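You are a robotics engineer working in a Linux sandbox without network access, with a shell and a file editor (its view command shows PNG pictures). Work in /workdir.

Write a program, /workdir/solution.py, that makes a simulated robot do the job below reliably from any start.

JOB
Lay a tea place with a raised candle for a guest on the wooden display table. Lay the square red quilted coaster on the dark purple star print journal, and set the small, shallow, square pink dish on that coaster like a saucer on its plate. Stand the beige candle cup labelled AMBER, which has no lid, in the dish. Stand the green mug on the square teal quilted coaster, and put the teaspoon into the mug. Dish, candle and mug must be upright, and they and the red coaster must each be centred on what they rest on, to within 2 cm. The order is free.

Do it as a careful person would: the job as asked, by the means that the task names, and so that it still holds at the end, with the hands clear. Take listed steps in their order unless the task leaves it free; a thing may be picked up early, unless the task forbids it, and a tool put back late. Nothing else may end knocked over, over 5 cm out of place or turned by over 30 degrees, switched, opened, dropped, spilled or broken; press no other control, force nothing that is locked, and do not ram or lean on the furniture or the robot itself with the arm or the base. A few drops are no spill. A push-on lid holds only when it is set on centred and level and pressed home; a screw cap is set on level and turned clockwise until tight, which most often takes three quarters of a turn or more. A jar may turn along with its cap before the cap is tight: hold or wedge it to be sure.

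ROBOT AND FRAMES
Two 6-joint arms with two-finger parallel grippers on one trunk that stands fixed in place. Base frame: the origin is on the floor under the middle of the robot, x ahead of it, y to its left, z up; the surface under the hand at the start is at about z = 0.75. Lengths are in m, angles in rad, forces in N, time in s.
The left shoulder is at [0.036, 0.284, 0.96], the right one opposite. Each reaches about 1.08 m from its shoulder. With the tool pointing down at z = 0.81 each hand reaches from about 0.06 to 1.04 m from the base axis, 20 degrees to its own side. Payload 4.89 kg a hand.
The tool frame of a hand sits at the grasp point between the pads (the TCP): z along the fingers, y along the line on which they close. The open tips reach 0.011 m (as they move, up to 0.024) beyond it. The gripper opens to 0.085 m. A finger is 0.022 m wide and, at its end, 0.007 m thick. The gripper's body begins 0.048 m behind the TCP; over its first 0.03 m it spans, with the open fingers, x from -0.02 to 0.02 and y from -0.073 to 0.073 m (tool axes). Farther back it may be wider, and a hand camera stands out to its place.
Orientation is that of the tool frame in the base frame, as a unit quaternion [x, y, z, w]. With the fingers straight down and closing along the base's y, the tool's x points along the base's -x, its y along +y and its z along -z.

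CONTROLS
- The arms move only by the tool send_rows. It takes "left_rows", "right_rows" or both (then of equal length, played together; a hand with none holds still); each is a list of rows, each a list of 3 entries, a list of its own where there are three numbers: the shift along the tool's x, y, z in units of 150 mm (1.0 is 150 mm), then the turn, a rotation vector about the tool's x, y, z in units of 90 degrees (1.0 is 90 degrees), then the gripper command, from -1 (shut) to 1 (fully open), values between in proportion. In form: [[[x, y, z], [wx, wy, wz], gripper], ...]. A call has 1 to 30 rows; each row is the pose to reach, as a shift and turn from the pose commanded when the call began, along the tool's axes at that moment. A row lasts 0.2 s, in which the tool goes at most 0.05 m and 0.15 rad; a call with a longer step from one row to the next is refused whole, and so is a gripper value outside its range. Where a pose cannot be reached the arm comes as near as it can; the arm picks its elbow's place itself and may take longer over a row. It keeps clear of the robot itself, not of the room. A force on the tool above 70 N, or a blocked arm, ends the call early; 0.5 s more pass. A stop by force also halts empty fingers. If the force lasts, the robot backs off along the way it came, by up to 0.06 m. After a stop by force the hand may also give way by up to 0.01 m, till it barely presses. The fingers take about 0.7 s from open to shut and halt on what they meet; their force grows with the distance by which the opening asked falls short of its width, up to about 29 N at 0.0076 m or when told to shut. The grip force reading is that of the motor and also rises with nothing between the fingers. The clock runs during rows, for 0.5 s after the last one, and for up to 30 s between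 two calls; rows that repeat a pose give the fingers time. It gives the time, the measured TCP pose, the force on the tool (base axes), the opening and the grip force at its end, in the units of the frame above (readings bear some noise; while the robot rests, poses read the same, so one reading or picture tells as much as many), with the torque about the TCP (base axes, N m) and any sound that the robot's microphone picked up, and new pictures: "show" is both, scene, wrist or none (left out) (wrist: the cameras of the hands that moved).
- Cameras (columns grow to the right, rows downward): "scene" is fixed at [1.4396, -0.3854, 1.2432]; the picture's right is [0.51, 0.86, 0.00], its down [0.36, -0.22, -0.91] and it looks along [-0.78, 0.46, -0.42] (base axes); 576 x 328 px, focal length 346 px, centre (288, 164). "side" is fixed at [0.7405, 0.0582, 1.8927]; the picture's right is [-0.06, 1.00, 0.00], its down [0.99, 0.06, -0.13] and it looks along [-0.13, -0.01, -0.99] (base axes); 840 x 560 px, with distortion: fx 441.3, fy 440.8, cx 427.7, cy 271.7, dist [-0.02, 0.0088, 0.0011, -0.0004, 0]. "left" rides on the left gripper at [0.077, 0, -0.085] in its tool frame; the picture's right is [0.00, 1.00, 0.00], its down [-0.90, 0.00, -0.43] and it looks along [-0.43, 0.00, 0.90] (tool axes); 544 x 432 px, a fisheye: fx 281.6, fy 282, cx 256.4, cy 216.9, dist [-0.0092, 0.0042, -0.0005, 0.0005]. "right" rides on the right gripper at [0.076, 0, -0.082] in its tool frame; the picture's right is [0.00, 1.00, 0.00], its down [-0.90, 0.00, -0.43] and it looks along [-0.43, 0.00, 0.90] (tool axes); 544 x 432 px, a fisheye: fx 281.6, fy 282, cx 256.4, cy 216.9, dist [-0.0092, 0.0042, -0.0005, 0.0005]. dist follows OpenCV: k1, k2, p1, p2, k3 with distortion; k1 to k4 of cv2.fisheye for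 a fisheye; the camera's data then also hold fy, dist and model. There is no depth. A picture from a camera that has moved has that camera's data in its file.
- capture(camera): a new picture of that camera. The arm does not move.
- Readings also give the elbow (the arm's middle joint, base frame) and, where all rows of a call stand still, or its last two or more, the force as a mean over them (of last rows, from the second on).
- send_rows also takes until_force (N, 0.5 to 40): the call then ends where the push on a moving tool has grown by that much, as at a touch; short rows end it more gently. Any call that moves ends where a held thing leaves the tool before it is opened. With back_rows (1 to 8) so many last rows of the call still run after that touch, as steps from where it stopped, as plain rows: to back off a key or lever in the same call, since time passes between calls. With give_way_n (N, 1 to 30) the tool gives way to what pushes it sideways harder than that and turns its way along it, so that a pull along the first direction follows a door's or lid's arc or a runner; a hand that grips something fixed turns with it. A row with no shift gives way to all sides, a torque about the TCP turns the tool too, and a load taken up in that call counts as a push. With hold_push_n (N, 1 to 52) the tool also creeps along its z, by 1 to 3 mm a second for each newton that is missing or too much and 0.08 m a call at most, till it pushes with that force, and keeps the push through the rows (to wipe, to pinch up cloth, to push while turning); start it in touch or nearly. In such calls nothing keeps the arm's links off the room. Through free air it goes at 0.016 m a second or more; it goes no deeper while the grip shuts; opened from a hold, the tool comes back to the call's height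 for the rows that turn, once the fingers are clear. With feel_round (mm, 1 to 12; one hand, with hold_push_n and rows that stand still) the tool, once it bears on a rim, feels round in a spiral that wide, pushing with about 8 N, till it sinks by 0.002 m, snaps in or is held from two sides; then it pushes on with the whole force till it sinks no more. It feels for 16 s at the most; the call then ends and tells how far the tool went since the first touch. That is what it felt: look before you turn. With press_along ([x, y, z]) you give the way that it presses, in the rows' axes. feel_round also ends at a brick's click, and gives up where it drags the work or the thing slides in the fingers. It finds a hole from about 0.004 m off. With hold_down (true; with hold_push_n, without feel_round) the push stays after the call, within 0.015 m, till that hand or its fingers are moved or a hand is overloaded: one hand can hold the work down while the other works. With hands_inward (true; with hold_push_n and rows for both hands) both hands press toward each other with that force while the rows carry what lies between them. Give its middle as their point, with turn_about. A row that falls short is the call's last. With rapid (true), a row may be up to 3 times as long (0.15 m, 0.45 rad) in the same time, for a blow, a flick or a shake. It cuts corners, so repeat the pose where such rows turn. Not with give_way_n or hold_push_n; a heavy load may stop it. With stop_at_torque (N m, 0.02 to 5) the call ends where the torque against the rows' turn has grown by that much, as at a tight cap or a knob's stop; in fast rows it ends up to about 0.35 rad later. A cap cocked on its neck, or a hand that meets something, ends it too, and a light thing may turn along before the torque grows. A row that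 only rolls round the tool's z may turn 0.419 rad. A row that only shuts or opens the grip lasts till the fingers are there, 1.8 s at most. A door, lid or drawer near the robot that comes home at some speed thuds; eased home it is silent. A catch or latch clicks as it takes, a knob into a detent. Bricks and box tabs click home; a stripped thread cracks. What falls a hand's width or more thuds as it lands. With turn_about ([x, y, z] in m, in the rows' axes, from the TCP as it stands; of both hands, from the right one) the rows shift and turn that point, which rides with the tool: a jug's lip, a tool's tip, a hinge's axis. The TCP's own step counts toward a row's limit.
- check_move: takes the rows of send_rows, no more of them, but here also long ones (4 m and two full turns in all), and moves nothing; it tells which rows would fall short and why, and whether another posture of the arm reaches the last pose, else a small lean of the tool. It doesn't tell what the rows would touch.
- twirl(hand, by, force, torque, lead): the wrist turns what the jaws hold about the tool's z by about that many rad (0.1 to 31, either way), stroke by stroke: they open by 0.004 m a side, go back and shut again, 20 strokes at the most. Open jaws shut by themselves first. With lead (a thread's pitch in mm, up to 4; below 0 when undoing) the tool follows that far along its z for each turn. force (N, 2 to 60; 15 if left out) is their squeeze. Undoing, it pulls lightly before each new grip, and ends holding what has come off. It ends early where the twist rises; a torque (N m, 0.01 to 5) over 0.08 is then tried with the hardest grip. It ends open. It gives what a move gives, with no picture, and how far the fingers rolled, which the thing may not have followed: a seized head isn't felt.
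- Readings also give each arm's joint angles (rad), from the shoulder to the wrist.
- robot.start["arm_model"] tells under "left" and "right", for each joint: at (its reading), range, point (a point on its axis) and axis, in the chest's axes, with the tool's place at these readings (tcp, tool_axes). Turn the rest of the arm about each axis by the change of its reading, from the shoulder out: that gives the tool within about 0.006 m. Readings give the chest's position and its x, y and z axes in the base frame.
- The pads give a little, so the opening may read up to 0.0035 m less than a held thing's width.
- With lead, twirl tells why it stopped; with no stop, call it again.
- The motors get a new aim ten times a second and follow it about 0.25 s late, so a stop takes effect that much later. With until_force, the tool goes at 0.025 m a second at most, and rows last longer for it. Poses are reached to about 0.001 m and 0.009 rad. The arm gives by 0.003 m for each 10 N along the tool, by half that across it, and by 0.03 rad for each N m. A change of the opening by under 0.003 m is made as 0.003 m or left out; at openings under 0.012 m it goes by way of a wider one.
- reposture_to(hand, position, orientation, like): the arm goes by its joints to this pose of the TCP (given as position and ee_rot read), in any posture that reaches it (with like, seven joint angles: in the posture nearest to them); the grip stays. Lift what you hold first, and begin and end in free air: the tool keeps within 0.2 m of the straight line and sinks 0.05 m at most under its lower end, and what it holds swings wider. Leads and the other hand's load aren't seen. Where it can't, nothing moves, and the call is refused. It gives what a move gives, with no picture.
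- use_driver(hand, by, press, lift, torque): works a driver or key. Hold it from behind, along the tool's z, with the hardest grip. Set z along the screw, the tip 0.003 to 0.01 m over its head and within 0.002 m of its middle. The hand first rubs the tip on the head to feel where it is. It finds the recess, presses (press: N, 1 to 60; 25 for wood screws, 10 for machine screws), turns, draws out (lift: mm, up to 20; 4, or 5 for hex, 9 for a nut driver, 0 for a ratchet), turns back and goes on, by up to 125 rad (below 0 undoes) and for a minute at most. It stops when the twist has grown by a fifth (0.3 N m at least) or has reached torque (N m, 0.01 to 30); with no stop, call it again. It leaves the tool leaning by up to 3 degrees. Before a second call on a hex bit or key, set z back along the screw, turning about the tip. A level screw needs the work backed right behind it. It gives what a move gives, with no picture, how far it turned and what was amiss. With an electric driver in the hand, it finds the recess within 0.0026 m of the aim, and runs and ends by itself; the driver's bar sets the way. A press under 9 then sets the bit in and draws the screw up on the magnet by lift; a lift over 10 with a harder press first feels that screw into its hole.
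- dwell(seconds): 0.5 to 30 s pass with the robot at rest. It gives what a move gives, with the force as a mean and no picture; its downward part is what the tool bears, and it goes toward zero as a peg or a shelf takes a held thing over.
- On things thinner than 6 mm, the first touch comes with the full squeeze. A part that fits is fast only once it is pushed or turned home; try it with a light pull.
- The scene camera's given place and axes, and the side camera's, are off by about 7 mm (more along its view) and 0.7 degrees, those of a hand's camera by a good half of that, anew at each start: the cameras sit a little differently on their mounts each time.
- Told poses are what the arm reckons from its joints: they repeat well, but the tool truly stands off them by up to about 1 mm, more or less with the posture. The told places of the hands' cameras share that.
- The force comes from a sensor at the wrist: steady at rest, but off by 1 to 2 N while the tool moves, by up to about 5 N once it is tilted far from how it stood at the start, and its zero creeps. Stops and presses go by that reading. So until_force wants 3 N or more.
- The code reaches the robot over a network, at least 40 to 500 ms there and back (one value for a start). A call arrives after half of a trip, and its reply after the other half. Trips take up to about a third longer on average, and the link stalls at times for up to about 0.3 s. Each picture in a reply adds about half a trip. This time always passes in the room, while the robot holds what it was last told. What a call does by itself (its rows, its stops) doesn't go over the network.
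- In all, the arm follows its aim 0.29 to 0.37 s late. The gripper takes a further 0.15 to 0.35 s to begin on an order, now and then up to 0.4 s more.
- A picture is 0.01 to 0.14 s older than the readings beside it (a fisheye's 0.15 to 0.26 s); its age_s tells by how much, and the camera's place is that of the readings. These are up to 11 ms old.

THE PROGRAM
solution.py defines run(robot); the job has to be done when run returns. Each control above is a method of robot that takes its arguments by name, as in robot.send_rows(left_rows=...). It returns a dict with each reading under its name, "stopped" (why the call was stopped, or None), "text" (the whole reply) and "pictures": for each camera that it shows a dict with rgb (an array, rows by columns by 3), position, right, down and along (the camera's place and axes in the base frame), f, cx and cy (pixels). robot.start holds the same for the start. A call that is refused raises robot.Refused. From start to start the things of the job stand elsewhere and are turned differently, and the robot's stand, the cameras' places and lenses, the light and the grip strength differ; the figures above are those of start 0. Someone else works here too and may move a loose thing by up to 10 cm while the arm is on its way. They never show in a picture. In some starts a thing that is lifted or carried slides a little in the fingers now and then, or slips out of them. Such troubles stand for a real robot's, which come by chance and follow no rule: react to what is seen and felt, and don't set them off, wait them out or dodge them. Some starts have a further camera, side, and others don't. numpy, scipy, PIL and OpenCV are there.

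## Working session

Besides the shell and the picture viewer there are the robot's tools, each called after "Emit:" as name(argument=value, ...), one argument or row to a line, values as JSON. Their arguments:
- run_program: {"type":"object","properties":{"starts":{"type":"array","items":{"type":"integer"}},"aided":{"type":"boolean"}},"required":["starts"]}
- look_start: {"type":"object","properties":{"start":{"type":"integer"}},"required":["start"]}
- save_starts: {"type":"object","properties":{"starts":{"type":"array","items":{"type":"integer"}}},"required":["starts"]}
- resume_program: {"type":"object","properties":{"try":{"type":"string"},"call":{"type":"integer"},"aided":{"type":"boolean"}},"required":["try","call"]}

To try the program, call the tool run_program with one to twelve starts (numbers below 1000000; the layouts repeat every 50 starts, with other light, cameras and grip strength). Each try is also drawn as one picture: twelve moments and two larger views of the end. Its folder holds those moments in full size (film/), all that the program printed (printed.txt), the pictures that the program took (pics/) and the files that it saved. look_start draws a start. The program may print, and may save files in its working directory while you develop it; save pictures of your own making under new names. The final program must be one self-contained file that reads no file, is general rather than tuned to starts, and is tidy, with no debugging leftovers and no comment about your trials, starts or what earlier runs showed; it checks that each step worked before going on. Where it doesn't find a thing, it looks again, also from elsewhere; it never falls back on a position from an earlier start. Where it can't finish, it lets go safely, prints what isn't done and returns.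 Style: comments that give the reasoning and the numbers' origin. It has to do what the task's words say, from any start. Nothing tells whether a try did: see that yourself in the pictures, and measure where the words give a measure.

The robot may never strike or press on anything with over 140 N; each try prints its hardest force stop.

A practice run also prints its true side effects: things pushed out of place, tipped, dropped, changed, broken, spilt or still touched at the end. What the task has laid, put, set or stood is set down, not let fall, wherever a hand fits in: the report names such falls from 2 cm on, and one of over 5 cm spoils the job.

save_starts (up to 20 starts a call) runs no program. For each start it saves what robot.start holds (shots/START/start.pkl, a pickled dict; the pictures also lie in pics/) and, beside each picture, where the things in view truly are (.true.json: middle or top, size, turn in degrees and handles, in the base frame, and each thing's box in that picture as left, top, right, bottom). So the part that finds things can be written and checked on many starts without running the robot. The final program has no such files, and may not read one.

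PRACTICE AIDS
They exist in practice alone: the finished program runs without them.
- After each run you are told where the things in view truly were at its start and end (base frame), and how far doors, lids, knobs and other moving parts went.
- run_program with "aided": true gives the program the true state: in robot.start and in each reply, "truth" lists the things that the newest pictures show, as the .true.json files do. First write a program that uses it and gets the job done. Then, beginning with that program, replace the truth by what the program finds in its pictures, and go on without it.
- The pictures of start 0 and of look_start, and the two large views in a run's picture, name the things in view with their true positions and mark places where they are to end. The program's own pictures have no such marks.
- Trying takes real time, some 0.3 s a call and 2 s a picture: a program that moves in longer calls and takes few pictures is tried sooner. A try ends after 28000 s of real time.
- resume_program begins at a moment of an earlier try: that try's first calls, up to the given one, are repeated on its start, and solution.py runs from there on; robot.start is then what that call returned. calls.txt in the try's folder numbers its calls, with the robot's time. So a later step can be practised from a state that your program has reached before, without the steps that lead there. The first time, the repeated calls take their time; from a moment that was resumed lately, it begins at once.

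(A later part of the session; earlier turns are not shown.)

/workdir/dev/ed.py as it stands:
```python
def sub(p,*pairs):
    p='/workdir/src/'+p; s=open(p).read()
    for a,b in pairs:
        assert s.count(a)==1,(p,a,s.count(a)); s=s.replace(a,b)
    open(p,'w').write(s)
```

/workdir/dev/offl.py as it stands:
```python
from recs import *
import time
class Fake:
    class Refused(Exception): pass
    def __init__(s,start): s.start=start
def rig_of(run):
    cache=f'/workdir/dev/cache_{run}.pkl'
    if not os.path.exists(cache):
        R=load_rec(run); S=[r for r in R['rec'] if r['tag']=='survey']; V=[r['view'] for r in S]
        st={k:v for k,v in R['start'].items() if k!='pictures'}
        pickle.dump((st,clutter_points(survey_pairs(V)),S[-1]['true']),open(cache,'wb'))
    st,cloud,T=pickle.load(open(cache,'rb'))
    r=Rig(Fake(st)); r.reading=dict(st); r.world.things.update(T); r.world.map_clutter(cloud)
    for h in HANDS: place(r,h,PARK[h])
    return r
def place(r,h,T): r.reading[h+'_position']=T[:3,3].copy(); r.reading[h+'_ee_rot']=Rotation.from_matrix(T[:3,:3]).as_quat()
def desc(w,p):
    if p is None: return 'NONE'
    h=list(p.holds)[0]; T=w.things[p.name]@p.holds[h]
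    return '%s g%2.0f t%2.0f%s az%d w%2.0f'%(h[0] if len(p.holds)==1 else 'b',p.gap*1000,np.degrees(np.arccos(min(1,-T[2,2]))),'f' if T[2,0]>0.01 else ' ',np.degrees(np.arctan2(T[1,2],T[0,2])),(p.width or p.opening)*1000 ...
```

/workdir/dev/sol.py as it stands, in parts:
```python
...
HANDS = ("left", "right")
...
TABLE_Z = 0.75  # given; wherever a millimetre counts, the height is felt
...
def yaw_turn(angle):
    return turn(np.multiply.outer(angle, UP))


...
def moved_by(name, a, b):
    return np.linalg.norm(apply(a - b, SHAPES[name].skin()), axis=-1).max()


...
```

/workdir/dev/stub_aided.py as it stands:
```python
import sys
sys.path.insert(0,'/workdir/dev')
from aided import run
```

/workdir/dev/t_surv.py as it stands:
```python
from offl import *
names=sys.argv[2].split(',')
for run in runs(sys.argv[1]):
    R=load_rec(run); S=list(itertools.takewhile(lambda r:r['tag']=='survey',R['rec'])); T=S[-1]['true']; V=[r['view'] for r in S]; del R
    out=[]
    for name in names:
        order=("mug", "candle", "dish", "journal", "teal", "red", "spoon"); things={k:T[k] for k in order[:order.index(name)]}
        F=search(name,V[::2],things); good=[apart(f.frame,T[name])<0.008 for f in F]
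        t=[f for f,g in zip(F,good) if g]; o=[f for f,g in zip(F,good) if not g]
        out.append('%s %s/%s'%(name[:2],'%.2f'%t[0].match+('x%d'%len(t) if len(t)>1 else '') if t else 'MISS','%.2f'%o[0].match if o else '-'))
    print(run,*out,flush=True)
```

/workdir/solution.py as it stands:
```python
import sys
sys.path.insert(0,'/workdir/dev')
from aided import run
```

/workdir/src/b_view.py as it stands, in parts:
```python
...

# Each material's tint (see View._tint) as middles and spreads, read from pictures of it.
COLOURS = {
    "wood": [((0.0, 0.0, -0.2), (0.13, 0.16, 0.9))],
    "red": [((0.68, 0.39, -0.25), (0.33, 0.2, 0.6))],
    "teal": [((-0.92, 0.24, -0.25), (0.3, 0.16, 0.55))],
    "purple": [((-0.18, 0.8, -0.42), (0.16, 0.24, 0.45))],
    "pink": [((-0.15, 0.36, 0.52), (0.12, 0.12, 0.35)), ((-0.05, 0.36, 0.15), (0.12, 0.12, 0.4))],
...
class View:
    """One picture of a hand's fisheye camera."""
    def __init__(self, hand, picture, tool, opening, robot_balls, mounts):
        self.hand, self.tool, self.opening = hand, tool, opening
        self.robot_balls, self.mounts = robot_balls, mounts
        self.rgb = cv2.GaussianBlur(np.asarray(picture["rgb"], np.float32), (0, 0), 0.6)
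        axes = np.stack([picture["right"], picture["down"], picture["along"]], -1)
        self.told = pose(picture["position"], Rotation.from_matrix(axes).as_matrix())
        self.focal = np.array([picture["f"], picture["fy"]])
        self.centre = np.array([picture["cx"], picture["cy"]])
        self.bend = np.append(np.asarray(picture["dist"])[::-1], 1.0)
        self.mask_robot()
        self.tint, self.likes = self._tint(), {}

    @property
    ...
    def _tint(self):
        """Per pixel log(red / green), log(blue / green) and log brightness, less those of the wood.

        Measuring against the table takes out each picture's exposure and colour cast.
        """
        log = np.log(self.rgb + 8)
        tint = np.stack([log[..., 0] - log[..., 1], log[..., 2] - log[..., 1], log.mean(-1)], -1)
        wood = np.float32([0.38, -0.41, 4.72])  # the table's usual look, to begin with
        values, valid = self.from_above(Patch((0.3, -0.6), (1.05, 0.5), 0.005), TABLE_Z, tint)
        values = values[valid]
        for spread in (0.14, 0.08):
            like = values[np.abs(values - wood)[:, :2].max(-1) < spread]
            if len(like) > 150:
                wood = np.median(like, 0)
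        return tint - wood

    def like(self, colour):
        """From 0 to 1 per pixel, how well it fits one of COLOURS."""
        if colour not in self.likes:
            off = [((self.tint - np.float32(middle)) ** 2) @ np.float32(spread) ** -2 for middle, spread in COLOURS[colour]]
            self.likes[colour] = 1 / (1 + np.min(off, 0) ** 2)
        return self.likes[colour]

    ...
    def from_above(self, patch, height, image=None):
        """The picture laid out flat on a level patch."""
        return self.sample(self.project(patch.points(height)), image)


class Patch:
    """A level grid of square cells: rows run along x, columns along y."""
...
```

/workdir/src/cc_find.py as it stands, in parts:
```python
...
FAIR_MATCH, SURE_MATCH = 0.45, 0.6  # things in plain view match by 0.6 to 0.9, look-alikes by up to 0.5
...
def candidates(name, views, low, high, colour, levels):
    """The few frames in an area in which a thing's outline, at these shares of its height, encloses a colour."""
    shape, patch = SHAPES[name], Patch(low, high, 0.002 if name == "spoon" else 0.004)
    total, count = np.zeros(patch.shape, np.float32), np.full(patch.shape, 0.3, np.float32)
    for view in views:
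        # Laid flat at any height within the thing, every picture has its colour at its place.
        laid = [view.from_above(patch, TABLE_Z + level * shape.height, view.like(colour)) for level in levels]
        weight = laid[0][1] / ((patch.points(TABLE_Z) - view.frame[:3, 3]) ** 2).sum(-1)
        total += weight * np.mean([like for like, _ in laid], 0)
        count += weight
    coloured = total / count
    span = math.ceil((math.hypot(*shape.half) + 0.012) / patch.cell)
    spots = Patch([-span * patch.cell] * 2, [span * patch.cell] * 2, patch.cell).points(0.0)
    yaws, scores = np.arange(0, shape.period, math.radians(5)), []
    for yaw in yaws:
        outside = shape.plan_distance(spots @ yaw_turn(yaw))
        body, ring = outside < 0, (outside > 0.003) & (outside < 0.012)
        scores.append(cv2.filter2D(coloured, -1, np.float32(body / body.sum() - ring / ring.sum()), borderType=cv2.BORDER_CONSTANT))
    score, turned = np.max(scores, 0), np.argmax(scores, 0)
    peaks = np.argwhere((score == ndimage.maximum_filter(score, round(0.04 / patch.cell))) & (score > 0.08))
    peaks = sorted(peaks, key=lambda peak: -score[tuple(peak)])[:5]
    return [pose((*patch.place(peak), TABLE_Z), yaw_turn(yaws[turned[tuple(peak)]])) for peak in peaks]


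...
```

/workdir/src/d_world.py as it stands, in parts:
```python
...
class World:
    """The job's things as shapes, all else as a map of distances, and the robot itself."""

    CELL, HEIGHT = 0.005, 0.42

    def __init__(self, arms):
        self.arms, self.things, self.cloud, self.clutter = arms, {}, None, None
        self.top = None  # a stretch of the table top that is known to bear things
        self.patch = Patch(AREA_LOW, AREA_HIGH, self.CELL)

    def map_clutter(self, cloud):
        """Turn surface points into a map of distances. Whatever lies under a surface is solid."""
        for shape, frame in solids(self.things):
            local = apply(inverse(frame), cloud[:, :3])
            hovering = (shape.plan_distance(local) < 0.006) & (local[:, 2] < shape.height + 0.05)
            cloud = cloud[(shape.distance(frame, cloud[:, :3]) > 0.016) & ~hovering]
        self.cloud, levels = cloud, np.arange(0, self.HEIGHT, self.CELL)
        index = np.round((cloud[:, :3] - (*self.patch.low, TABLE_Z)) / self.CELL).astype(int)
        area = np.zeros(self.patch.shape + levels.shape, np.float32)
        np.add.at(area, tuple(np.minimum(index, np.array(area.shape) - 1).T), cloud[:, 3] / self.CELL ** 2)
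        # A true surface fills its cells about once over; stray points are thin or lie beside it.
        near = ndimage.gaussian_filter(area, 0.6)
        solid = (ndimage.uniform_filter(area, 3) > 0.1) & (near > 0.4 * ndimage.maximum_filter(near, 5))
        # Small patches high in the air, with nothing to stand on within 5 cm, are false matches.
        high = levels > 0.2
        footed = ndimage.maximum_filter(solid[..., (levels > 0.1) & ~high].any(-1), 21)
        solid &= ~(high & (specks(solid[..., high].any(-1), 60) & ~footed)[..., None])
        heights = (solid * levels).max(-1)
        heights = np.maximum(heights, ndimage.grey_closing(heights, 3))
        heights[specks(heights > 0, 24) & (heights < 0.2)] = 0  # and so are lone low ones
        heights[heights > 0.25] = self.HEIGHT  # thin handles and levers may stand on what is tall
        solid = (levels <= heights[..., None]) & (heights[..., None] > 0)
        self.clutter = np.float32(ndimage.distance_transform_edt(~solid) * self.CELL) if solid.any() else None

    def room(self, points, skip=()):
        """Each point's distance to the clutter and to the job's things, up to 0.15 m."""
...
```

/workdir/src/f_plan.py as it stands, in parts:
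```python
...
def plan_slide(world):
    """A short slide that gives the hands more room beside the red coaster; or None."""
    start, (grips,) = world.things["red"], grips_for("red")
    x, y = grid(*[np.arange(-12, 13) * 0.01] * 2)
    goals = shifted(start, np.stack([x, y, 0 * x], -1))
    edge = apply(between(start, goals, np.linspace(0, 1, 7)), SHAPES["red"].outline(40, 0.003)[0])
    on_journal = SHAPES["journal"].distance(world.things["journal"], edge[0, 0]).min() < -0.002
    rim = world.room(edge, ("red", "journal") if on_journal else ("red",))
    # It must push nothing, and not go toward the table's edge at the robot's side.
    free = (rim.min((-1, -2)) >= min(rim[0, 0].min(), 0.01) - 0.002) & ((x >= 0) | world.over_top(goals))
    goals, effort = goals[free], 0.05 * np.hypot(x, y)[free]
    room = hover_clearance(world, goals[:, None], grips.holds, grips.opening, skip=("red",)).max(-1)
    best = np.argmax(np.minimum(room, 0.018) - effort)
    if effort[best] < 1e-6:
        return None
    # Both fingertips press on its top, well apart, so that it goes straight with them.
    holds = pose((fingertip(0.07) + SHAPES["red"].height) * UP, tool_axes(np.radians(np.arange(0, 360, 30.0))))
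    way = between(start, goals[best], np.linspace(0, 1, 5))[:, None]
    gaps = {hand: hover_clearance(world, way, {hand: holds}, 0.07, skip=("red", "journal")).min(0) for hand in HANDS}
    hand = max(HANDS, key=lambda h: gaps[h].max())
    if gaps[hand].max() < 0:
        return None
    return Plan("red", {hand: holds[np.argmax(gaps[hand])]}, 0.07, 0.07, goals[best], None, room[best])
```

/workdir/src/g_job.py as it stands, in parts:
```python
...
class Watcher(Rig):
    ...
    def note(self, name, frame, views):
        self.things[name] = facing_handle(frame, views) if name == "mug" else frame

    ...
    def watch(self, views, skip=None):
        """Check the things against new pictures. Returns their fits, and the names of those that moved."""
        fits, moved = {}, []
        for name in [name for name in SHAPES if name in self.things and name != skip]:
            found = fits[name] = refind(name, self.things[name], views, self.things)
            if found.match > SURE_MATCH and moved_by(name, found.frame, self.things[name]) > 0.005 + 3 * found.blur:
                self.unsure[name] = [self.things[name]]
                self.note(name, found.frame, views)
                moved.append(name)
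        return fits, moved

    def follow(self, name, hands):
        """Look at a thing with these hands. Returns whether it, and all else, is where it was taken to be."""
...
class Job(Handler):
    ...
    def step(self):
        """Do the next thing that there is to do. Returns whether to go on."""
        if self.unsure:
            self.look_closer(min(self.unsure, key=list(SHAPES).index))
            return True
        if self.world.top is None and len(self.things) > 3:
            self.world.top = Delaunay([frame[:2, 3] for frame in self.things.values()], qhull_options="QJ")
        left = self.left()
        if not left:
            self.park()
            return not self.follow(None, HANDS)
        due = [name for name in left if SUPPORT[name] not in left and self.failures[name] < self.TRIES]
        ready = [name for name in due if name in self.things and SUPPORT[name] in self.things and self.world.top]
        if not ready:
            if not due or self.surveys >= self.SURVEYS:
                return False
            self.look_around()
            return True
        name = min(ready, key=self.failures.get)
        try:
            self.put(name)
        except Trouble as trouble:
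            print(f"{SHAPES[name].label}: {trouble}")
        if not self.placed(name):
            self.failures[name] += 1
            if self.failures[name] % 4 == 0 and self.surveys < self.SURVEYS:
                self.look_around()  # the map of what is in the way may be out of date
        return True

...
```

```bash
cd /workdir/dev; cat ed.py; cat > e1.py <<'EOF'
from ed import sub
sub('b_view.py',
('''        self.tint, self.likes = self._tint(), {}
''','''        self.wood, self.likes = self._wood(), {}
'''),
('''        """Per pixel log(red / green), log(blue / green) and log brightness, less those of the wood.

        Measuring against the table takes out each picture's exposure and colour cast.
        """
        log = np.log(self.rgb + 8)
        tint = np.stack([log[..., 0] - log[..., 1], log[..., 2] - log[..., 1], log.mean(-1)], -1)
        wood = np.float32([0.38, -0.41, 4.72])  # the table's usual look, to begin with
        values, valid = self.from_above(Patch((0.3, -0.6), (1.05, 0.5), 0.005), TABLE_Z, tint)
''','''        """Per pixel log(red / green), log(blue / green) and log brightness."""
        return cv2.transform(np.log(self.rgb + 8), np.float32([[1, -1, 0], [0, -1, 1], [1 / 3] * 3]))

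    def _wood(self):
        """The table's tint. Measuring against it takes out each picture's exposure and colour cast."""
        wood = np.float32([0.38, -0.41, 4.72])  # its usual look, to begin with
        values, valid = self.from_above(Patch((0.3, -0.6), (1.05, 0.5), 0.005), TABLE_Z, self._tint())
'''),
('''        return tint - wood
''','''        return wood
'''),
('''            off = [((self.tint - np.float32(middle)) ** 2) @ np.float32(spread) ** -2 for middle, spread in COLOURS[colour]]
            self.likes[colour] = 1 / (1 + np.min(off, 0) ** 2)
''','''            tint = self._tint() - self.wood
            off = [((tint - np.float32(middle)) ** 2) @ np.float32(spread) ** -2 for middle, spread in COLOURS[colour]]
            self.likes = dict(list(self.likes.items())[-1:])  # a thing has two colours; more would only fill memory
            self.likes[colour] = 1 / (1 + np.min(off, 0) ** 2)
'''),
('''# Each material's tint (see View._tint) as middles''','''# Each material's tint less the table's (see View) as middles'''),
)
sub('cc_find.py',
('''    yaws, scores = np.arange(0, shape.period, math.radians(5)), []
    for yaw in yaws:
''','''    score, turned = np.zeros((2,) + patch.shape)
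    for yaw in np.arange(0, shape.period, math.radians(5)):
'''),
('''        scores.append(cv2.filter2D(coloured, -1, np.float32(body / body.sum() - ring / ring.sum()), borderType=cv2.BORDER_CONSTANT))
    score, turned = np.max(scores, 0), np.argmax(scores, 0)
''','''        here = cv2.filter2D(coloured, -1, np.float32(body / body.sum() - ring / ring.sum()), borderType=cv2.BORDER_CONSTANT)
        score, turned = np.maximum(here, score), np.where(here > score, yaw, turned)
'''),
('yaw_turn(yaws[turned[tuple(peak)]])','yaw_turn(turned[tuple(peak)])'),
)
sub('d_world.py',
('''        self.cloud, levels = cloud, np.arange(0, self.HEIGHT, self.CELL)
        index =''','''        self.cloud, self.clutter = cloud, None
        heights = self.heights(cloud)[..., None]
        if heights.any():
            free = (self.LEVELS > heights) | (heights == 0)
            nearest = ndimage.distance_transform_edt(free, return_distances=False, return_indices=True)
            squares = sum(np.square(a - b, dtype=np.float32) for a, b in zip(nearest, np.indices(free.shape, np.int32, True)))
            self.clutter = self.CELL * np.sqrt(squares)

    def heights(self, cloud):
        """How high the surfaces stand over each cell of the table."""
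        levels = self.LEVELS
        index ='''),
('''        solid = (levels <= heights[..., None]) & (heights[..., None] > 0)
        self.clutter = np.float32(ndimage.distance_transform_edt(~solid) * self.CELL) if solid.any() else None
''','''        return heights
'''),
('''    CELL, HEIGHT = 0.005, 0.42
''','''    CELL, HEIGHT = 0.005, 0.42
    LEVELS = np.arange(0, HEIGHT, CELL, np.float32)
'''),
)
sub('f_plan.py',
('''    if effort[best] < 1e-6:
        return None
''','''    if room[best] < room[np.argmin(effort)] + 0.003:  # no more than the map's own error
        return None
'''))
sub('g_job.py',
('''            if found.match > SURE_MATCH and moved_by(name, found.frame, self.things[name]) > 0.005 + 3 * found.blur:
                self.unsure[name] = [self.things[name]]
                self.note(name, found.frame, views)
                moved.append(name)
''','''            sharp = found.blur < 0.001
            if name == "spoon" and not sharp and "mug" not in moved:
                continue  # from afar, any bright streak passes for it
            if found.match > SURE_MATCH and moved_by(name, found.frame, self.things[name]) > 0.005 + 3 * found.blur:
                self.unsure[name] = [self.things[name]]
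                self.note(name, found.frame, views)
                moved.append(name)
            elif found.match < 0.2 and sharp:  # its place is in plain view, and bare
                self.unsure.setdefault(name, [])
'''),
('''            return not self.follow(None, HANDS)
''','''            self.follow(None, HANDS)
            return bool(self.unsure)
'''))
EOF
PYTHONPATH=. python3 e1.py && python3 build.py && OMP_NUM_THREADS=1 python3 t_mem.py 025_start6
```

```text
def sub(p,*pairs):
    p='/workdir/src/'+p; s=open(p).read()
    for a,b in pairs:
        assert s.count(a)==1,(p,a,s.count(a)); s=s.replace(a,b)
    open(p,'w').write(s)
import 91/91 MB
load 115/115 MB 0.0 s
views 24 192/192 MB 0.3 s
points4 212/332 MB 1.5 s
map4 263/313 MB 0.8 s
calib 287/385 MB 9.1 s
mug 288/288 MB 0.5 s
candle 288/288 MB 2.0 s
dish 288/288 MB 1.0 s
journal 288/288 MB 0.7 s
teal 289/289 MB 0.8 s
red 291/291 MB 0.9 s
spoon 316/316 MB 2.8 s
points 141823 334/428 MB 4.5 s
map 347/397 MB 1.0 s
del 344/346 MB 0.0 s
plan red 345/345 MB 0.9 s
plan mug 345/345 MB 1.5 s
plan candle 345/345 MB 0.8 s
plan tips 345/345 MB 2.0 s
slide 345/345 MB 0.2 s
```

```bash
cd /workdir/dev; OMP_NUM_THREADS=1 python3 t_surv.py '025_start6 025_start22' mug,candle,dish,journal,teal,red,spoon; cp stub_aided.py ../solution.py; (while true; do free -m | awk '/Mem/{print strftime("%T"),$3}' ; sleep 3; done > /tmp/mem.txt 2>&1 &)
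```

```text
025_start22 mu 0.79/- ca 0.50/0.35 di 0.64/0.22 jo 0.90/0.37 te 0.78/0.27 re 0.88/0.29 sp 0.69/0.39
025_start6 mu 0.80/- ca 0.62/0.18 di 0.57/0.23 jo 0.86/- te 0.81/0.21 re 0.86/0.33 sp 0.71/0.42
```

Emit:
run_program(
  starts=[8,10,13,14,16,17,18,20],
  aided=true,
)

```text
start 8: the program ran to its end; ended at 538 s after 268 calls; force stops 0; side effects: none; picture: runs/026_start8/film.png
truly, at the start (base frame, m): quilted blossom print coaster middle [0.418, 0.121, 0.752], turned 180.0 degrees; cloth-bound star print journal middle [0.642, 0.12, 0.758], turned 87.0 degrees; pin dish middle [0.851, -0.06, 0.761], turned 177.0 degrees; scented candle middle [0.8, 0.119, 0.794], turned 167.0 degrees; mug middle [0.563, -0.132, 0.797], turned -90.0 degrees; quilted tiger print coaster middle [0.42, -0.05, 0.752], turned -90.0 degrees; teaspoon middle [0.442, -0.267, 0.757], turned 167.0 degrees; quilted tiger print clutch middle [0.791, 0.461, 1.034], turned -93.0 degrees; folded orange grove print pyjama shorts middle [0.466, 0.399, 0.802], turned -92.0 degrees; ticket roll middle [0.65, -0.15, 0.778], turned -90.0 degrees; folded orange grove print pyjama shorts middle [0.461, 0.396, 0.781], turned -90.0 degrees; thank-you card middle [0.64, -0.3, 0.75], turned -88.0 degrees; folded orange grove print pyjama shorts middle [0.456, 0.399, 0.76], turned -92.0 degrees; thank-you card middle [0.64, -0.41, 0.75], turned -92.0 degrees; quilted tiger print tote bag middle [0.876, 0.468, 1.053], turned -93.0 degrees; star print scrunchie middle [0.694, 0.498, 0.765], turned -90.0 degrees
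truly, at the end (base frame, m): quilted blossom print coaster middle [0.65, 0.172, 0.768], turned 86.0 degrees; cloth-bound star print journal middle [0.649, 0.169, 0.758], turned 87.0 degrees; pin dish middle [0.65, 0.171, 0.782], turned 177.0 degrees; scented candle middle [0.65, 0.171, 0.819], turned 179.0 degrees; mug middle [0.422, -0.053, 0.802], turned -62.0 degrees; quilted tiger print coaster middle [0.42, -0.051, 0.752], turned -90.0 degrees; teaspoon middle [0.422, -0.053, 0.823], turned 119.0 degrees; folded orange grove print pyjama shorts middle [0.466, 0.399, 0.802], turned -92.0 degrees; folded orange grove print pyjama shorts middle [0.461, 0.396, 0.781], turned -90.0 degrees; folded orange grove print pyjama shorts middle [0.456, 0.399, 0.76], turned -92.0 degrees; folded orange grove print pyjama top middle [0.524, 0.711, 0.829], turned -92.0 degrees; quilted tiger print clutch middle [0.791, 0.461, 1.034], turned -93.0 degrees; folded orange grove print pyjama top middle [0.519, 0.714, 0.806], turned -94.0 degrees
truly, parts that move: ticket printer print key slides from 0 (shut) to 2 (open) mm: -0 at the start, -0 to -0 on the way, -0 at the end; ticket printer lid turns from 0 (shut) to 105 (open) degrees: -0 at the start, -0 to -0 on the way, -0 at the end; ticket printer power dial turns from 0 (shut) to 90 (open) degrees: 0 at the start, 0 to 0 on the way, 0 at the end
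mug: it has slid too far in the fingers
left [] t 537

start 10: the program ran to its end; ended at 439 s after 231 calls; force stops 0; side effects: none; picture: runs/026_start10/film.png
truly, at the start (base frame, m): quilted blossom print coaster middle [0.47, 0.248, 0.752], turned -38.0 degrees; cloth-bound star print journal middle [0.668, 0.225, 0.758], turned -16.0 degrees; pin dish middle [0.881, 0.072, 0.761], turned 139.0 degrees; scented candle middle [0.894, 0.228, 0.794], turned -96.0 degrees; mug middle [0.68, 0.032, 0.797], turned -90.0 degrees; quilted tiger print coaster middle [0.496, -0.019, 0.752], turned -13.0 degrees; teaspoon middle [0.436, -0.275, 0.757], turned 113.0 degrees; embossing press lever middle [0.956, -0.36, 1.013], turned to -0.0 degrees (shut 0.0, open 58.0); folded orange grove print pyjama shorts middle [0.516, 0.499, 0.802], turned -92.0 degrees; thank-you card middle [0.69, -0.31, 0.75], turned -92.0 degrees; thank-you card middle [0.69, -0.2, 0.75], turned -88.0 degrees; folded orange grove print pyjama shorts middle [0.511, 0.496, 0.781], turned -90.0 degrees; security tag pin middle [0.815, -0.292, 0.765], turned -90.0 degrees; security tag middle [0.815, -0.3, 0.76], turned -90.0 degrees; ticket roll middle [0.7, -0.05, 0.778], turned -90.0 degrees; folded orange grove print pyjama shorts middle [0.506, 0.499, 0.76], turned -92.0 degrees
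truly, at the end (base frame, m): quilted blossom print coaster middle [0.667, 0.225, 0.768], turned -61.0 degrees; cloth-bound star print journal middle [0.668, 0.225, 0.758], turned -16.0 degrees; pin dish middle [0.668, 0.225, 0.782], turned 118.0 degrees; scented candle middle [0.667, 0.223, 0.819], turned -68.0 degrees; mug middle [0.492, -0.028, 0.802], turned -119.0 degrees; quilted tiger print coaster middle [0.496, -0.019, 0.752], turned -13.0 degrees; teaspoon middle [0.494, -0.028, 0.823], turned 60.0 degrees; folded orange grove print pyjama shorts middle [0.516, 0.499, 0.802], turned -92.0 degrees; folded orange grove print pyjama shorts middle [0.511, 0.496, 0.781], turned -90.0 degrees; folded orange grove print pyjama shorts middle [0.506, 0.499, 0.76], turned -92.0 degrees
truly, parts that move: embossing press lever turns from 0 (shut) to 58 (open) degrees: -0 at the start, -0 to -0 on the way, -0 at the end; ticket printer print key slides from 0 (shut) to 2 (open) mm: -0 at the start, -0 to -0 on the way, -0 at the end; ticket printer lid turns from 0 (shut) to 105 (open) degrees: -0 at the start, -0 to -0 on the way, -0 at the end; ticket printer power dial turns from 0 (shut) to 90 (open) degrees: 0 at the start, 0 to 0 on the way, 0 at the end
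pink dish: stopped in row 11 (left hand): the held thing left the tool
left [] t 439

start 13: the program ran to its end; ended at 448 s after 225 calls; force stops 0; side effects: none; picture: runs/026_start13/film.png
truly, at the start (base frame, m): quilted blossom print coaster middle [0.482, 0.137, 0.752], turned 91.0 degrees; cloth-bound star print journal middle [0.695, 0.159, 0.758], turned -85.0 degrees; pin dish middle [0.951, -0.103, 0.761], turned -72.0 degrees; scented candle middle [1.011, 0.082, 0.794], turned -108.0 degrees; mug middle [0.615, -0.126, 0.797], turned -90.0 degrees; quilted tiger print coaster middle [0.427, -0.116, 0.752], turned -3.0 degrees; teaspoon middle [0.552, -0.345, 0.757], turned -178.0 degrees; embossing press lever middle [0.956, -0.46, 1.013], turned to -0.0 degrees (shut 0.0, open 58.0); thank-you card middle [0.69, -0.41, 0.75], turned -92.0 degrees; thank-you card middle [0.69, -0.3, 0.75], turned -88.0 degrees; security tag pin middle [0.815, -0.392, 0.765], turned -90.0 degrees; security tag pin middle [0.814, -0.472, 0.765], turned -84.0 degrees; security tag middle [0.815, -0.4, 0.76], turned -90.0 degrees; gift tag middle [0.66, -0.56, 0.75], turned -90.0 degrees; security tag middle [0.815, -0.48, 0.76], turned -84.0 degrees; brass tag tray middle [0.815, -0.44, 0.759], turned -90.0 degrees
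truly, at the end (base frame, m): quilted blossom print coaster middle [0.693, 0.159, 0.768], turned 95.0 degrees; cloth-bound star print journal middle [0.695, 0.159, 0.758], turned -85.0 degrees; pin dish middle [0.693, 0.159, 0.782], turned -85.0 degrees; scented candle middle [0.692, 0.157, 0.819], turned -73.0 degrees; mug middle [0.424, -0.124, 0.802], turned -111.0 degrees; quilted tiger print coaster middle [0.427, -0.116, 0.752], turned -3.0 degrees; teaspoon middle [0.436, -0.091, 0.823], turned -110.0 degrees; folded orange grove print pyjama shorts middle [0.516, 0.399, 0.802], turned -92.0 degrees; folded orange grove print pyjama shorts middle [0.511, 0.396, 0.781], turned -90.0 degrees; folded orange grove print pyjama shorts middle [0.506, 0.399, 0.76], turned -92.0 degrees; folded orange grove print pyjama top middle [0.574, 0.711, 0.829], turned -92.0 degrees
truly, parts that move: embossing press lever turns from 0 (shut) to 58 (open) degrees: -0 at the start, -0 to -0 on the way, -0 at the end; ticket printer print key slides from 0 (shut) to 2 (open) mm: -0 at the start, -0 to -0 on the way, -0 at the end; ticket printer lid turns from 0 (shut) to 105 (open) degrees: -0 at the start, -0 to -0 on the way, -0 at the end; ticket printer power dial turns from 0 (shut) to 90 (open) degrees: 0 at the start, 0 to 0 on the way, 0 at the end; embossing press ram slides from 0 (shut) to 27 (open) mm: -0 at the start, -0 to -0 on the way, -0 at the end
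left [] t 447

start 14: the program ran to its end; ended at 492 s after 257 calls; force stops 0; side effects: none; picture: runs/026_start14/film.png
truly, at the start (base frame, m): quilted blossom print coaster middle [0.472, 0.203, 0.752], turned -5.0 degrees; cloth-bound star print journal middle [0.7, 0.206, 0.758], turned 72.0 degrees; pin dish middle [0.991, -0.009, 0.761], turned -115.0 degrees; scented candle middle [0.962, 0.177, 0.794], turned -157.0 degrees; mug middle [0.649, -0.082, 0.797], turned -90.0 degrees; quilted tiger print coaster middle [0.505, 0.006, 0.752], turned 90.0 degrees; teaspoon middle [0.431, -0.293, 0.757], turned 88.0 degrees; folded orange grove print pyjama shorts middle [0.566, 0.449, 0.802], turned -92.0 degrees; folded orange grove print pyjama shorts middle [0.561, 0.446, 0.781], turned -90.0 degrees; quilted tiger print clutch middle [0.891, 0.511, 1.034], turned -93.0 degrees; folded orange grove print pyjama shorts middle [0.556, 0.449, 0.76], turned -92.0 degrees; thank-you card middle [0.74, -0.36, 0.75], turned -92.0 degrees; thank-you card middle [0.74, -0.25, 0.75], turned -88.0 degrees; ticket roll middle [0.75, -0.1, 0.778], turned -90.0 degrees; embossing press lever middle [1.006, -0.41, 1.013], turned to -0.0 degrees (shut 0.0, open 58.0); security tag pin middle [0.865, -0.342, 0.765], turned -90.0 degrees
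truly, at the end (base frame, m): quilted blossom print coaster middle [0.699, 0.204, 0.768], turned -138.0 degrees; cloth-bound star print journal middle [0.7, 0.206, 0.758], turned 72.0 degrees; pin dish middle [0.699, 0.204, 0.782], turned -49.0 degrees; scented candle middle [0.699, 0.203, 0.819], turned -116.0 degrees; mug middle [0.505, -0.002, 0.802], turned -77.0 degrees; quilted tiger print coaster middle [0.505, 0.006, 0.752], turned 90.0 degrees; teaspoon middle [0.505, -0.003, 0.824], turned 104.0 degrees; folded orange grove print pyjama shorts middle [0.566, 0.449, 0.802], turned -92.0 degrees; folded orange grove print pyjama shorts middle [0.561, 0.446, 0.781], turned -90.0 degrees; folded orange grove print pyjama shorts middle [0.556, 0.449, 0.76], turned -92.0 degrees
truly, parts that move: embossing press lever turns from 0 (shut) to 58 (open) degrees: -0 at the start, -0 to -0 on the way, -0 at the end; ticket printer print key slides from 0 (shut) to 2 (open) mm: -0 at the start, -0 to -0 on the way, -0 at the end; ticket printer lid turns from 0 (shut) to 105 (open) degrees: -0 at the start, -0 to -0 on the way, -0 at the end; ticket printer power dial turns from 0 (shut) to 90 (open) degrees: 0 at the start, 0 to 0 on the way, 0 at the end; embossing press ram slides from 0 (shut) to 27 (open) mm: -0 at the start, -0 to -0 on the way, -0 at the end
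teaspoon: stopped in row 9 (right hand): the held thing left the tool
left [] t 491

start 16: the program ran to its end; ended at 457 s after 206 calls; force stops 0; side effects: none; picture: runs/026_start16/film.png
truly, at the start (base frame, m): quilted blossom print coaster middle [0.418, 0.138, 0.752], turned -107.0 degrees; cloth-bound star print journal middle [0.64, 0.124, 0.758], turned -75.0 degrees; pin dish middle [0.85, -0.037, 0.761], turned -130.0 degrees; scented candle middle [0.865, 0.095, 0.794], turned -77.0 degrees; mug middle [0.555, -0.111, 0.797], turned -90.0 degrees; quilted tiger print coaster middle [0.42, -0.05, 0.752], turned -90.0 degrees; teaspoon middle [0.453, -0.244, 0.757], turned -142.0 degrees; ticket roll middle [0.65, -0.15, 0.778], turned -90.0 degrees; thank-you card middle [0.64, -0.3, 0.75], turned -88.0 degrees; quilted tiger print clutch middle [0.791, 0.461, 1.034], turned -93.0 degrees; folded orange grove print pyjama shorts middle [0.466, 0.399, 0.802], turned -92.0 degrees; thank-you card middle [0.64, -0.41, 0.75], turned -92.0 degrees; folded orange grove print pyjama shorts middle [0.461, 0.396, 0.781], turned -90.0 degrees
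truly, at the end (base frame, m): quilted blossom print coaster middle [0.64, 0.123, 0.768], turned -165.0 degrees; cloth-bound star print journal middle [0.64, 0.124, 0.758], turned -75.0 degrees; pin dish middle [0.639, 0.122, 0.782], turned -75.0 degrees; scented candle middle [0.638, 0.121, 0.819], turned -31.0 degrees; mug middle [0.421, -0.059, 0.802], turned -87.0 degrees; quilted tiger print coaster middle [0.42, -0.05, 0.752], turned -90.0 degrees; teaspoon middle [0.419, -0.023, 0.823], turned -91.0 degrees; folded orange grove print pyjama shorts middle [0.466, 0.399, 0.802], turned -92.0 degrees; folded orange grove print pyjama shorts middle [0.461, 0.396, 0.781], turned -90.0 degrees; folded orange grove print pyjama shorts middle [0.456, 0.399, 0.76], turned -92.0 degrees; folded orange grove print pyjama top middle [0.524, 0.711, 0.829], turned -92.0 degrees; quilted tiger print clutch middle [0.791, 0.461, 1.034], turned -93.0 degrees; folded orange grove print pyjama top middle [0.519, 0.714, 0.806], turned -94.0 degrees
truly, parts that move: ticket printer print key slides from 0 (shut) to 2 (open) mm: -0 at the start, -0 to -0 on the way, -0 at the end; ticket printer lid turns from 0 (shut) to 105 (open) degrees: -0 at the start, -0 to -0 on the way, -0 at the end; ticket printer power dial turns from 0 (shut) to 90 (open) degrees: 0 at the start, 0 to 0 on the way, 0 at the end
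left [] t 456

start 17: the program ran to its end; ended at 557 s after 257 calls; force stops 0; side effects: none; picture: runs/026_start17/film.png
truly, at the start (base frame, m): quilted blossom print coaster middle [0.45, 0.19, 0.752], turned -90.0 degrees; cloth-bound star print journal middle [0.655, 0.171, 0.758], turned -18.0 degrees; pin dish middle [0.971, -0.039, 0.761], turned 74.0 degrees; scented candle middle [1.002, 0.117, 0.794], turned -176.0 degrees; mug middle [0.68, -0.018, 0.797], turned -90.0 degrees; quilted tiger print coaster middle [0.498, -0.112, 0.752], turned -117.0 degrees; teaspoon middle [0.43, -0.36, 0.757], turned -30.0 degrees; ticket roll middle [0.7, -0.1, 0.778], turned -90.0 degrees; thank-you card middle [0.69, -0.25, 0.75], turned -88.0 degrees; folded orange grove print pyjama shorts middle [0.516, 0.449, 0.802], turned -92.0 degrees; thank-you card middle [0.69, -0.36, 0.75], turned -92.0 degrees
truly, at the end (base frame, m): quilted blossom print coaster middle [0.654, 0.172, 0.768], turned -108.0 degrees; cloth-bound star print journal middle [0.655, 0.171, 0.758], turned -18.0 degrees; pin dish middle [0.655, 0.172, 0.782], turned 72.0 degrees; scented candle middle [0.656, 0.173, 0.819], turned -134.0 degrees; mug middle [0.493, -0.123, 0.802], turned -117.0 degrees; quilted tiger print coaster middle [0.498, -0.112, 0.752], turned -117.0 degrees; teaspoon middle [0.494, -0.122, 0.823], turned 63.0 degrees; folded orange grove print pyjama shorts middle [0.516, 0.449, 0.802], turned -92.0 degrees; folded orange grove print pyjama shorts middle [0.511, 0.446, 0.781], turned -90.0 degrees; folded orange grove print pyjama shorts middle [0.506, 0.449, 0.76], turned -92.0 degrees
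truly, parts that move: ticket printer print key slides from 0 (shut) to 2 (open) mm: -0 at the start, -0 to -0 on the way, -0 at the end; ticket printer lid turns from 0 (shut) to 105 (open) degrees: -0 at the start, -0 to -0 on the way, -0 at the end; ticket printer power dial turns from 0 (shut) to 90 (open) degrees: 0 at the start, 0 to 0 on the way, 0 at the end; embossing press lever turns from 0 (shut) to 58 (open) degrees: -0 at the start, -0 to -0 on the way, -0 at the end; embossing press ram slides from 0 (shut) to 27 (open) mm: -0 at the start, -0 to -0 on the way, -0 at the end
pink dish: stopped in row 11 (right hand): the held thing left the tool
left [] t 556

start 18: the program ran to its end; ended at 468 s after 219 calls; force stops 0; side effects: none; picture: runs/026_start18/film.png
truly, at the start (base frame, m): quilted blossom print coaster middle [0.399, 0.171, 0.752], turned -176.0 degrees; cloth-bound star print journal middle [0.617, 0.168, 0.758], turned 105.0 degrees; pin dish middle [0.842, 0.024, 0.761], turned 148.0 degrees; scented candle middle [0.935, 0.144, 0.794], turned 33.0 degrees; mug middle [0.639, 0.012, 0.797], turned -90.0 degrees; quilted tiger print coaster middle [0.414, -0.036, 0.752], turned 163.0 degrees; teaspoon middle [0.467, -0.205, 0.757], turned 49.0 degrees; thank-you card middle [0.64, -0.25, 0.75], turned -88.0 degrees; ticket roll middle [0.65, -0.1, 0.778], turned -90.0 degrees; thank-you card middle [0.64, -0.36, 0.75], turned -92.0 degrees; security tag pin middle [0.765, -0.342, 0.765], turned -90.0 degrees; folded orange grove print pyjama shorts middle [0.466, 0.449, 0.802], turned -92.0 degrees; embossing press lever middle [0.906, -0.41, 1.013], turned to -0.0 degrees (shut 0.0, open 58.0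); security tag middle [0.765, -0.35, 0.76], turned -90.0 degrees; folded orange grove print pyjama shorts middle [0.461, 0.446, 0.781], turned -90.0 degrees; brass tag tray middle [0.765, -0.39, 0.759], turned -90.0 degrees
truly, at the end (base frame, m): quilted blossom print coaster middle [0.616, 0.169, 0.768], turned -105.0 degrees; cloth-bound star print journal middle [0.617, 0.168, 0.758], turned 105.0 degrees; pin dish middle [0.616, 0.171, 0.782], turned 165.0 degrees; scented candle middle [0.615, 0.171, 0.819], turned -12.0 degrees; mug middle [0.409, -0.045, 0.802], turned -122.0 degrees; quilted tiger print coaster middle [0.414, -0.036, 0.752], turned 163.0 degrees; teaspoon middle [0.409, -0.043, 0.823], turned 57.0 degrees; folded orange grove print pyjama shorts middle [0.466, 0.449, 0.802], turned -92.0 degrees; folded orange grove print pyjama shorts middle [0.461, 0.446, 0.781], turned -90.0 degrees; folded orange grove print pyjama shorts middle [0.456, 0.449, 0.76], turned -92.0 degrees; quilted tiger print clutch middle [0.791, 0.511, 1.034], turned -93.0 degrees
truly, parts that move: embossing press lever turns from 0 (shut) to 58 (open) degrees: -0 at the start, -0 to -0 on the way, -0 at the end; ticket printer print key slides from 0 (shut) to 2 (open) mm: -0 at the start, -0 to -0 on the way, -0 at the end; ticket printer lid turns from 0 (shut) to 105 (open) degrees: -0 at the start, -0 to -0 on the way, -0 at the end; ticket printer power dial turns from 0 (shut) to 90 (open) degrees: 0 at the start, 0 to 0 on the way, 0 at the end
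left [] t 467

start 20: the program ran to its end; ended at 504 s after 222 calls; force stops 0; side effects: none; picture: runs/026_start20/film.png
truly, at the start (base frame, m): quilted blossom print coaster middle [0.433, 0.171, 0.752], turned 87.0 degrees; cloth-bound star print journal middle [0.703, 0.079, 0.758], turned 95.0 degrees; pin dish middle [0.884, -0.074, 0.761], turned -155.0 degrees; scented candle middle [0.98, 0.129, 0.794], turned -88.0 degrees; mug middle [0.589, -0.123, 0.797], turned -90.0 degrees; quilted tiger print coaster middle [0.441, -0.06, 0.752], turned 101.0 degrees; teaspoon middle [0.573, -0.287, 0.757], turned 104.0 degrees; embossing press lever middle [0.956, -0.46, 1.013], turned to -0.0 degrees (shut 0.0, open 58.0); thank-you card middle [0.69, -0.3, 0.75], turned -88.0 degrees; thank-you card middle [0.69, -0.41, 0.75], turned -92.0 degrees; security tag pin middle [0.815, -0.392, 0.765], turned -90.0 degrees; quilted tiger print clutch middle [0.841, 0.461, 1.034], turned -93.0 degrees; folded orange grove print pyjama shorts middle [0.516, 0.399, 0.802], turned -92.0 degrees; security tag middle [0.815, -0.4, 0.76], turned -90.0 degrees; ticket roll middle [0.7, -0.15, 0.778], turned -90.0 degrees; security tag pin middle [0.814, -0.472, 0.765], turned -84.0 degrees
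truly, at the end (base frame, m): quilted blossom print coaster middle [0.701, 0.081, 0.768], turned 49.0 degrees; cloth-bound star print journal middle [0.703, 0.079, 0.758], turned 95.0 degrees; pin dish middle [0.701, 0.081, 0.782], turned -131.0 degrees; scented candle middle [0.701, 0.082, 0.819], turned -39.0 degrees; mug middle [0.442, -0.069, 0.802], turned -82.0 degrees; quilted tiger print coaster middle [0.441, -0.06, 0.752], turned 101.0 degrees; teaspoon middle [0.443, -0.068, 0.823], turned 101.0 degrees; folded orange grove print pyjama shorts middle [0.516, 0.399, 0.802], turned -92.0 degrees; folded orange grove print pyjama shorts middle [0.511, 0.396, 0.781], turned -90.0 degrees; folded orange grove print pyjama shorts middle [0.506, 0.399, 0.76], turned -92.0 degrees; folded orange grove print pyjama top middle [0.574, 0.711, 0.829], turned -92.0 degrees
truly, parts that move: embossing press lever turns from 0 (shut) to 58 (open) degrees: -0 at the start, -0 to -0 on the way, -0 at the end; ticket printer print key slides from 0 (shut) to 2 (open) mm: -0 at the start, -0 to -0 on the way, -0 at the end; ticket printer lid turns from 0 (shut) to 105 (open) degrees: -0 at the start, -0 to -0 on the way, -0 at the end; ticket printer power dial turns from 0 (shut) to 90 (open) degrees: 0 at the start, 0 to 0 on the way, 0 at the end
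left [] t 503
```

```bash
cd /workdir/dev; python3 brief.py 26; sort -k2 -n /tmp/mem.txt | tail -2
```

```text
== 026_start8
80 SURVEY unsure [] | 80 PLAN red on journal left+right g12 t0 w162 | 146 MOVED journal [-14.6 75.9] m0.80 now journal[23.0 -24.9] yaw-90 | 146 STALE journal[23.0 -24.9] yaw-90 m0.80 b0.3 | 149 STALE journal[23.0 -24.9] yaw-90 m0.80 b0.3 | 152 MOVED journal [23.8 -22.3] m0.86 now journal[-0.8 -2.6] | 185 support journal[-0.8 -2.6] m0.38 b0.6 | 211 PLAN mug on teal right g23 t0 w78 | 234 lower None | 247 seat mug[1.6 -0.9 -28.6] yaw10 sl27 BAD SEAT | 247 ASIDE | 263 TROUBLE mug: it has slid too far in the fingers | 274 PLAN dish on red right g35 t0 w80 | 298 lower None | 319 seat dish[0.0 0.4 -6.7] sl6 SLID now dish[0.0 0.4 -0.7] | 335 PLAN candle on dish right g28 t40 w68 | 358 lower None | 405 PLAN mug on teal right g29 t0 w78 | 427 lower None | 432 seat mug[-2.0 7.7 -26.4] yaw-2 sl21 SLID now mug[-2.0 7.7 -5.4] yaw-2 | 435 seat mug[-2.1 7.6 -6.0] yaw-2 sl0 | 438 seat mug[-1.6 7.4 -6.2] yaw-2 sl0 | 441 seat mug[-2.5 7.4 -5.1] yaw-2 sl0 | 443 seat mug[-2.3 7.4 -5.2] yaw-2 sl1 | 446 seat mug[-2.9 7.9 -5.7] yaw-2 sl0 | 452 lower [5.2] | 452 seat mug[-2.6 7.5 -5.2] yaw-2 sl0 | 457 MOVED mug [-2.1 3.5 -5.2] m0.71 now mug[-0.5 4.0] yaw-2 | 457 follow mug[-0.5 4.0] yaw-2 m0.71 b0.2 NOT OK | 466 PLAN spoon on mug right g32 t28f w6 | 516 lower None | 520 follow spoon[3.3 -6.1 -67.0] tilt63 m0.00 binf | 537 END left [] failures {'red': 0, 'mug': 1, 'dish': 0, 'candle': 0, 'spoon': 0}
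== 026_start10
79 SURVEY unsure [] | 79 PLAN red on journal left+right g18 t0 w162 | 163 PLAN mug on teal left g28 t0 w78 | 190 lower None | 216 PLAN dish on red left g35 t0 w80 | 238 lower None | 245 STOP stopped in row 11 (left hand): the held thing left the tool; the commanded pose is now the measured one | 245 ASIDE | 245 WIDTH [69.2] | 249 TROUBLE pink dish: stopped in row 11 (left hand): the held thing left the tool | 262 PLAN spoon on mug right g32 t28 w6 | 315 follow spoon[7.0 5.4 -61.0] yaw5 tilt63 m0.71 b1.0 | 323 PLAN dish on red left g33 t0 w80 | 343 lower None | 370 lower [7.2] | 370 seat dish[-0.3 1.1 -7.2] sl7 SLID now dish[-0.3 1.1 -0.2] | 374 PLAN candle on dish left g25 t15 w68 | 393 lower None | 439 END left [] failures {'red': 0, 'mug': 0, 'dish': 1, 'candle': 0, 'spoon': 0}
== 026_start13
82 SURVEY unsure ['candle', 'dish', 'spoon'] | 144 PLAN red on journal left+right g21 t0 w162 | 198 support journal[0.8 0.4] m0.55 b0.5 | 209 PLAN mug on teal left g28 t0 w78 | 237 lower None | 251 support teal[-0.3 0.2] m0.55 b0.3 | 261 PLAN dish on red right g16 t0 w4 | 283 lower None | 315 PLAN candle on dish left g22 t55 w68 | 337 lower None | 380 PLAN spoon on mug right g32 t28f w6 | 429 lower None | 433 follow spoon[1.2 4.8 -67.6] yaw-1 tilt63 m0.00 binf | 447 END left [] failures {'red': 0, 'mug': 0, 'dish': 0, 'candle': 0, 'spoon': 0}
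== 026_start14
80 SURVEY unsure ['dish'] | 110 PLAN red on journal left+right g24 t0 w162 | 188 PLAN mug on teal right g28 t0 w78 | 216 lower None | 221 seat mug[-0.4 1.7 -20.5] yaw-2 sl21 SLID now mug[-0.4 1.7 0.5] yaw-2 | 244 PLAN dish on red left g23 t30 w80 | 266 lower None | 311 PLAN candle on dish left g19 t40 w68 | 330 lower None | 378 PLAN spoon on mug right g32 t28f w6 | 406 STOP stopped in row 9 (right hand): the held thing left the tool; the commanded pose is now the measured one | 406 ASIDE | 406 WIDTH [0.0] | 410 STALE spoon[4.7 -31.8 -1.0] yaw3 tilt5 m0.17 b0.8 | 410 follow spoon[4.7 -31.8 -1.0] yaw3 tilt5 m0.17 b0.8 NOT OK | 410 TROUBLE teaspoon: stopped in row 9 (right hand): the held thing left the tool | 422 PLAN spoon on mug right g32 t28f w6 | 434 follow spoon[0.1 -2.6 -1.0] yaw1 tilt5 m0.89 b0.6 | 467 lower None | 470 follow spoon[2.0 -8.3 -67.3] yaw-1 tilt65 m0.00 binf | 491 END left [] failures {'red': 0, 'mug': 0, 'dish': 0, 'candle': 0, 'spoon': 1}
== 026_start16
90 SURVEY unsure [] | 90 PLAN red on journal left+right g24 t0 w162 | 175 support journal[0.1 1.5] m0.48 b0.6 | 188 PLAN mug on teal right g28 t0 w78 | 216 lower None | 245 PLAN dish on red right g35 t0 w80 | 268 lower None | 299 PLAN candle on dish right g34 t15 w68 | 323 lower None | 378 PLAN spoon on mug right g32 t28f w6 | 438 follow spoon[-1.0 4.8 -67.9] yaw-2 tilt63 m0.00 binf | 456 END left [] failures {'red': 0, 'mug': 0, 'dish': 0, 'candle': 0, 'spoon': 0}
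== 026_start17
87 SURVEY unsure ['candle', 'dish'] | 134 PLAN red on journal left+right g17 t0 w162 | 205 PLAN mug on teal left g28 t0 w78 | 234 lower None | 263 PLAN dish on red right g13 t15f w4 | 286 lower None | 293 STOP stopped in row 11 (right hand): the held thing left the tool; the commanded pose is now the measured one | 293 ASIDE | 293 WIDTH [0.0] | 297 TROUBLE pink dish: stopped in row 11 (right hand): the held thing left the tool | 314 PLAN spoon on mug right g22 t28 w6 | 371 follow spoon[-4.6 -38.7 -61.0] yaw148 tilt63 m0.82 b1.0 | 379 PLAN dish on red right g31 t0 w4 | 402 lower None | 431 PLAN candle on None left g17 t61 w66 | 455 lower None | 482 PLAN candle on dish left g31 t15f w68 | 505 lower None | 556 END left [] failures {'red': 0, 'mug': 0, 'dish': 1, 'candle': 0, 'spoon': 0}
== 026_start18
86 SURVEY unsure ['candle'] | 124 PLAN red on journal left+right g24 t0 w162 | 198 PLAN mug on teal left g29 t0 w78 | 227 lower None | 257 PLAN dish on red right g26 t0 w80 | 282 lower None | 312 PLAN candle on dish right g26 t40 w68 | 336 lower None | 389 PLAN spoon on mug left g27 t28f w6 | 446 follow spoon[-3.2 -4.2 -68.0] tilt62 m0.00 binf | 467 END left [] failures {'red': 0, 'mug': 0, 'dish': 0, 'candle': 0, 'spoon': 0}
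== 026_start20
94 SURVEY unsure ['candle'] | 131 PLAN red on journal left+right g23 t0 w162 | 217 PLAN mug on teal right g29 t0 w78 | 247 lower None | 276 PLAN dish on red right g25 t0 w80 | 300 lower None | 331 PLAN candle on dish right g11 t55f w68 | 355 lower None | 426 PLAN spoon on mug right g32 t28f w6 | 484 follow spoon[1.1 -5.2 -68.8] tilt62 m0.00 binf | 503 END left [] failures {'red': 0, 'mug': 0, 'dish': 0, 'candle': 0, 'spoon': 0}
07:56:10 2808
07:56:07 2844
```

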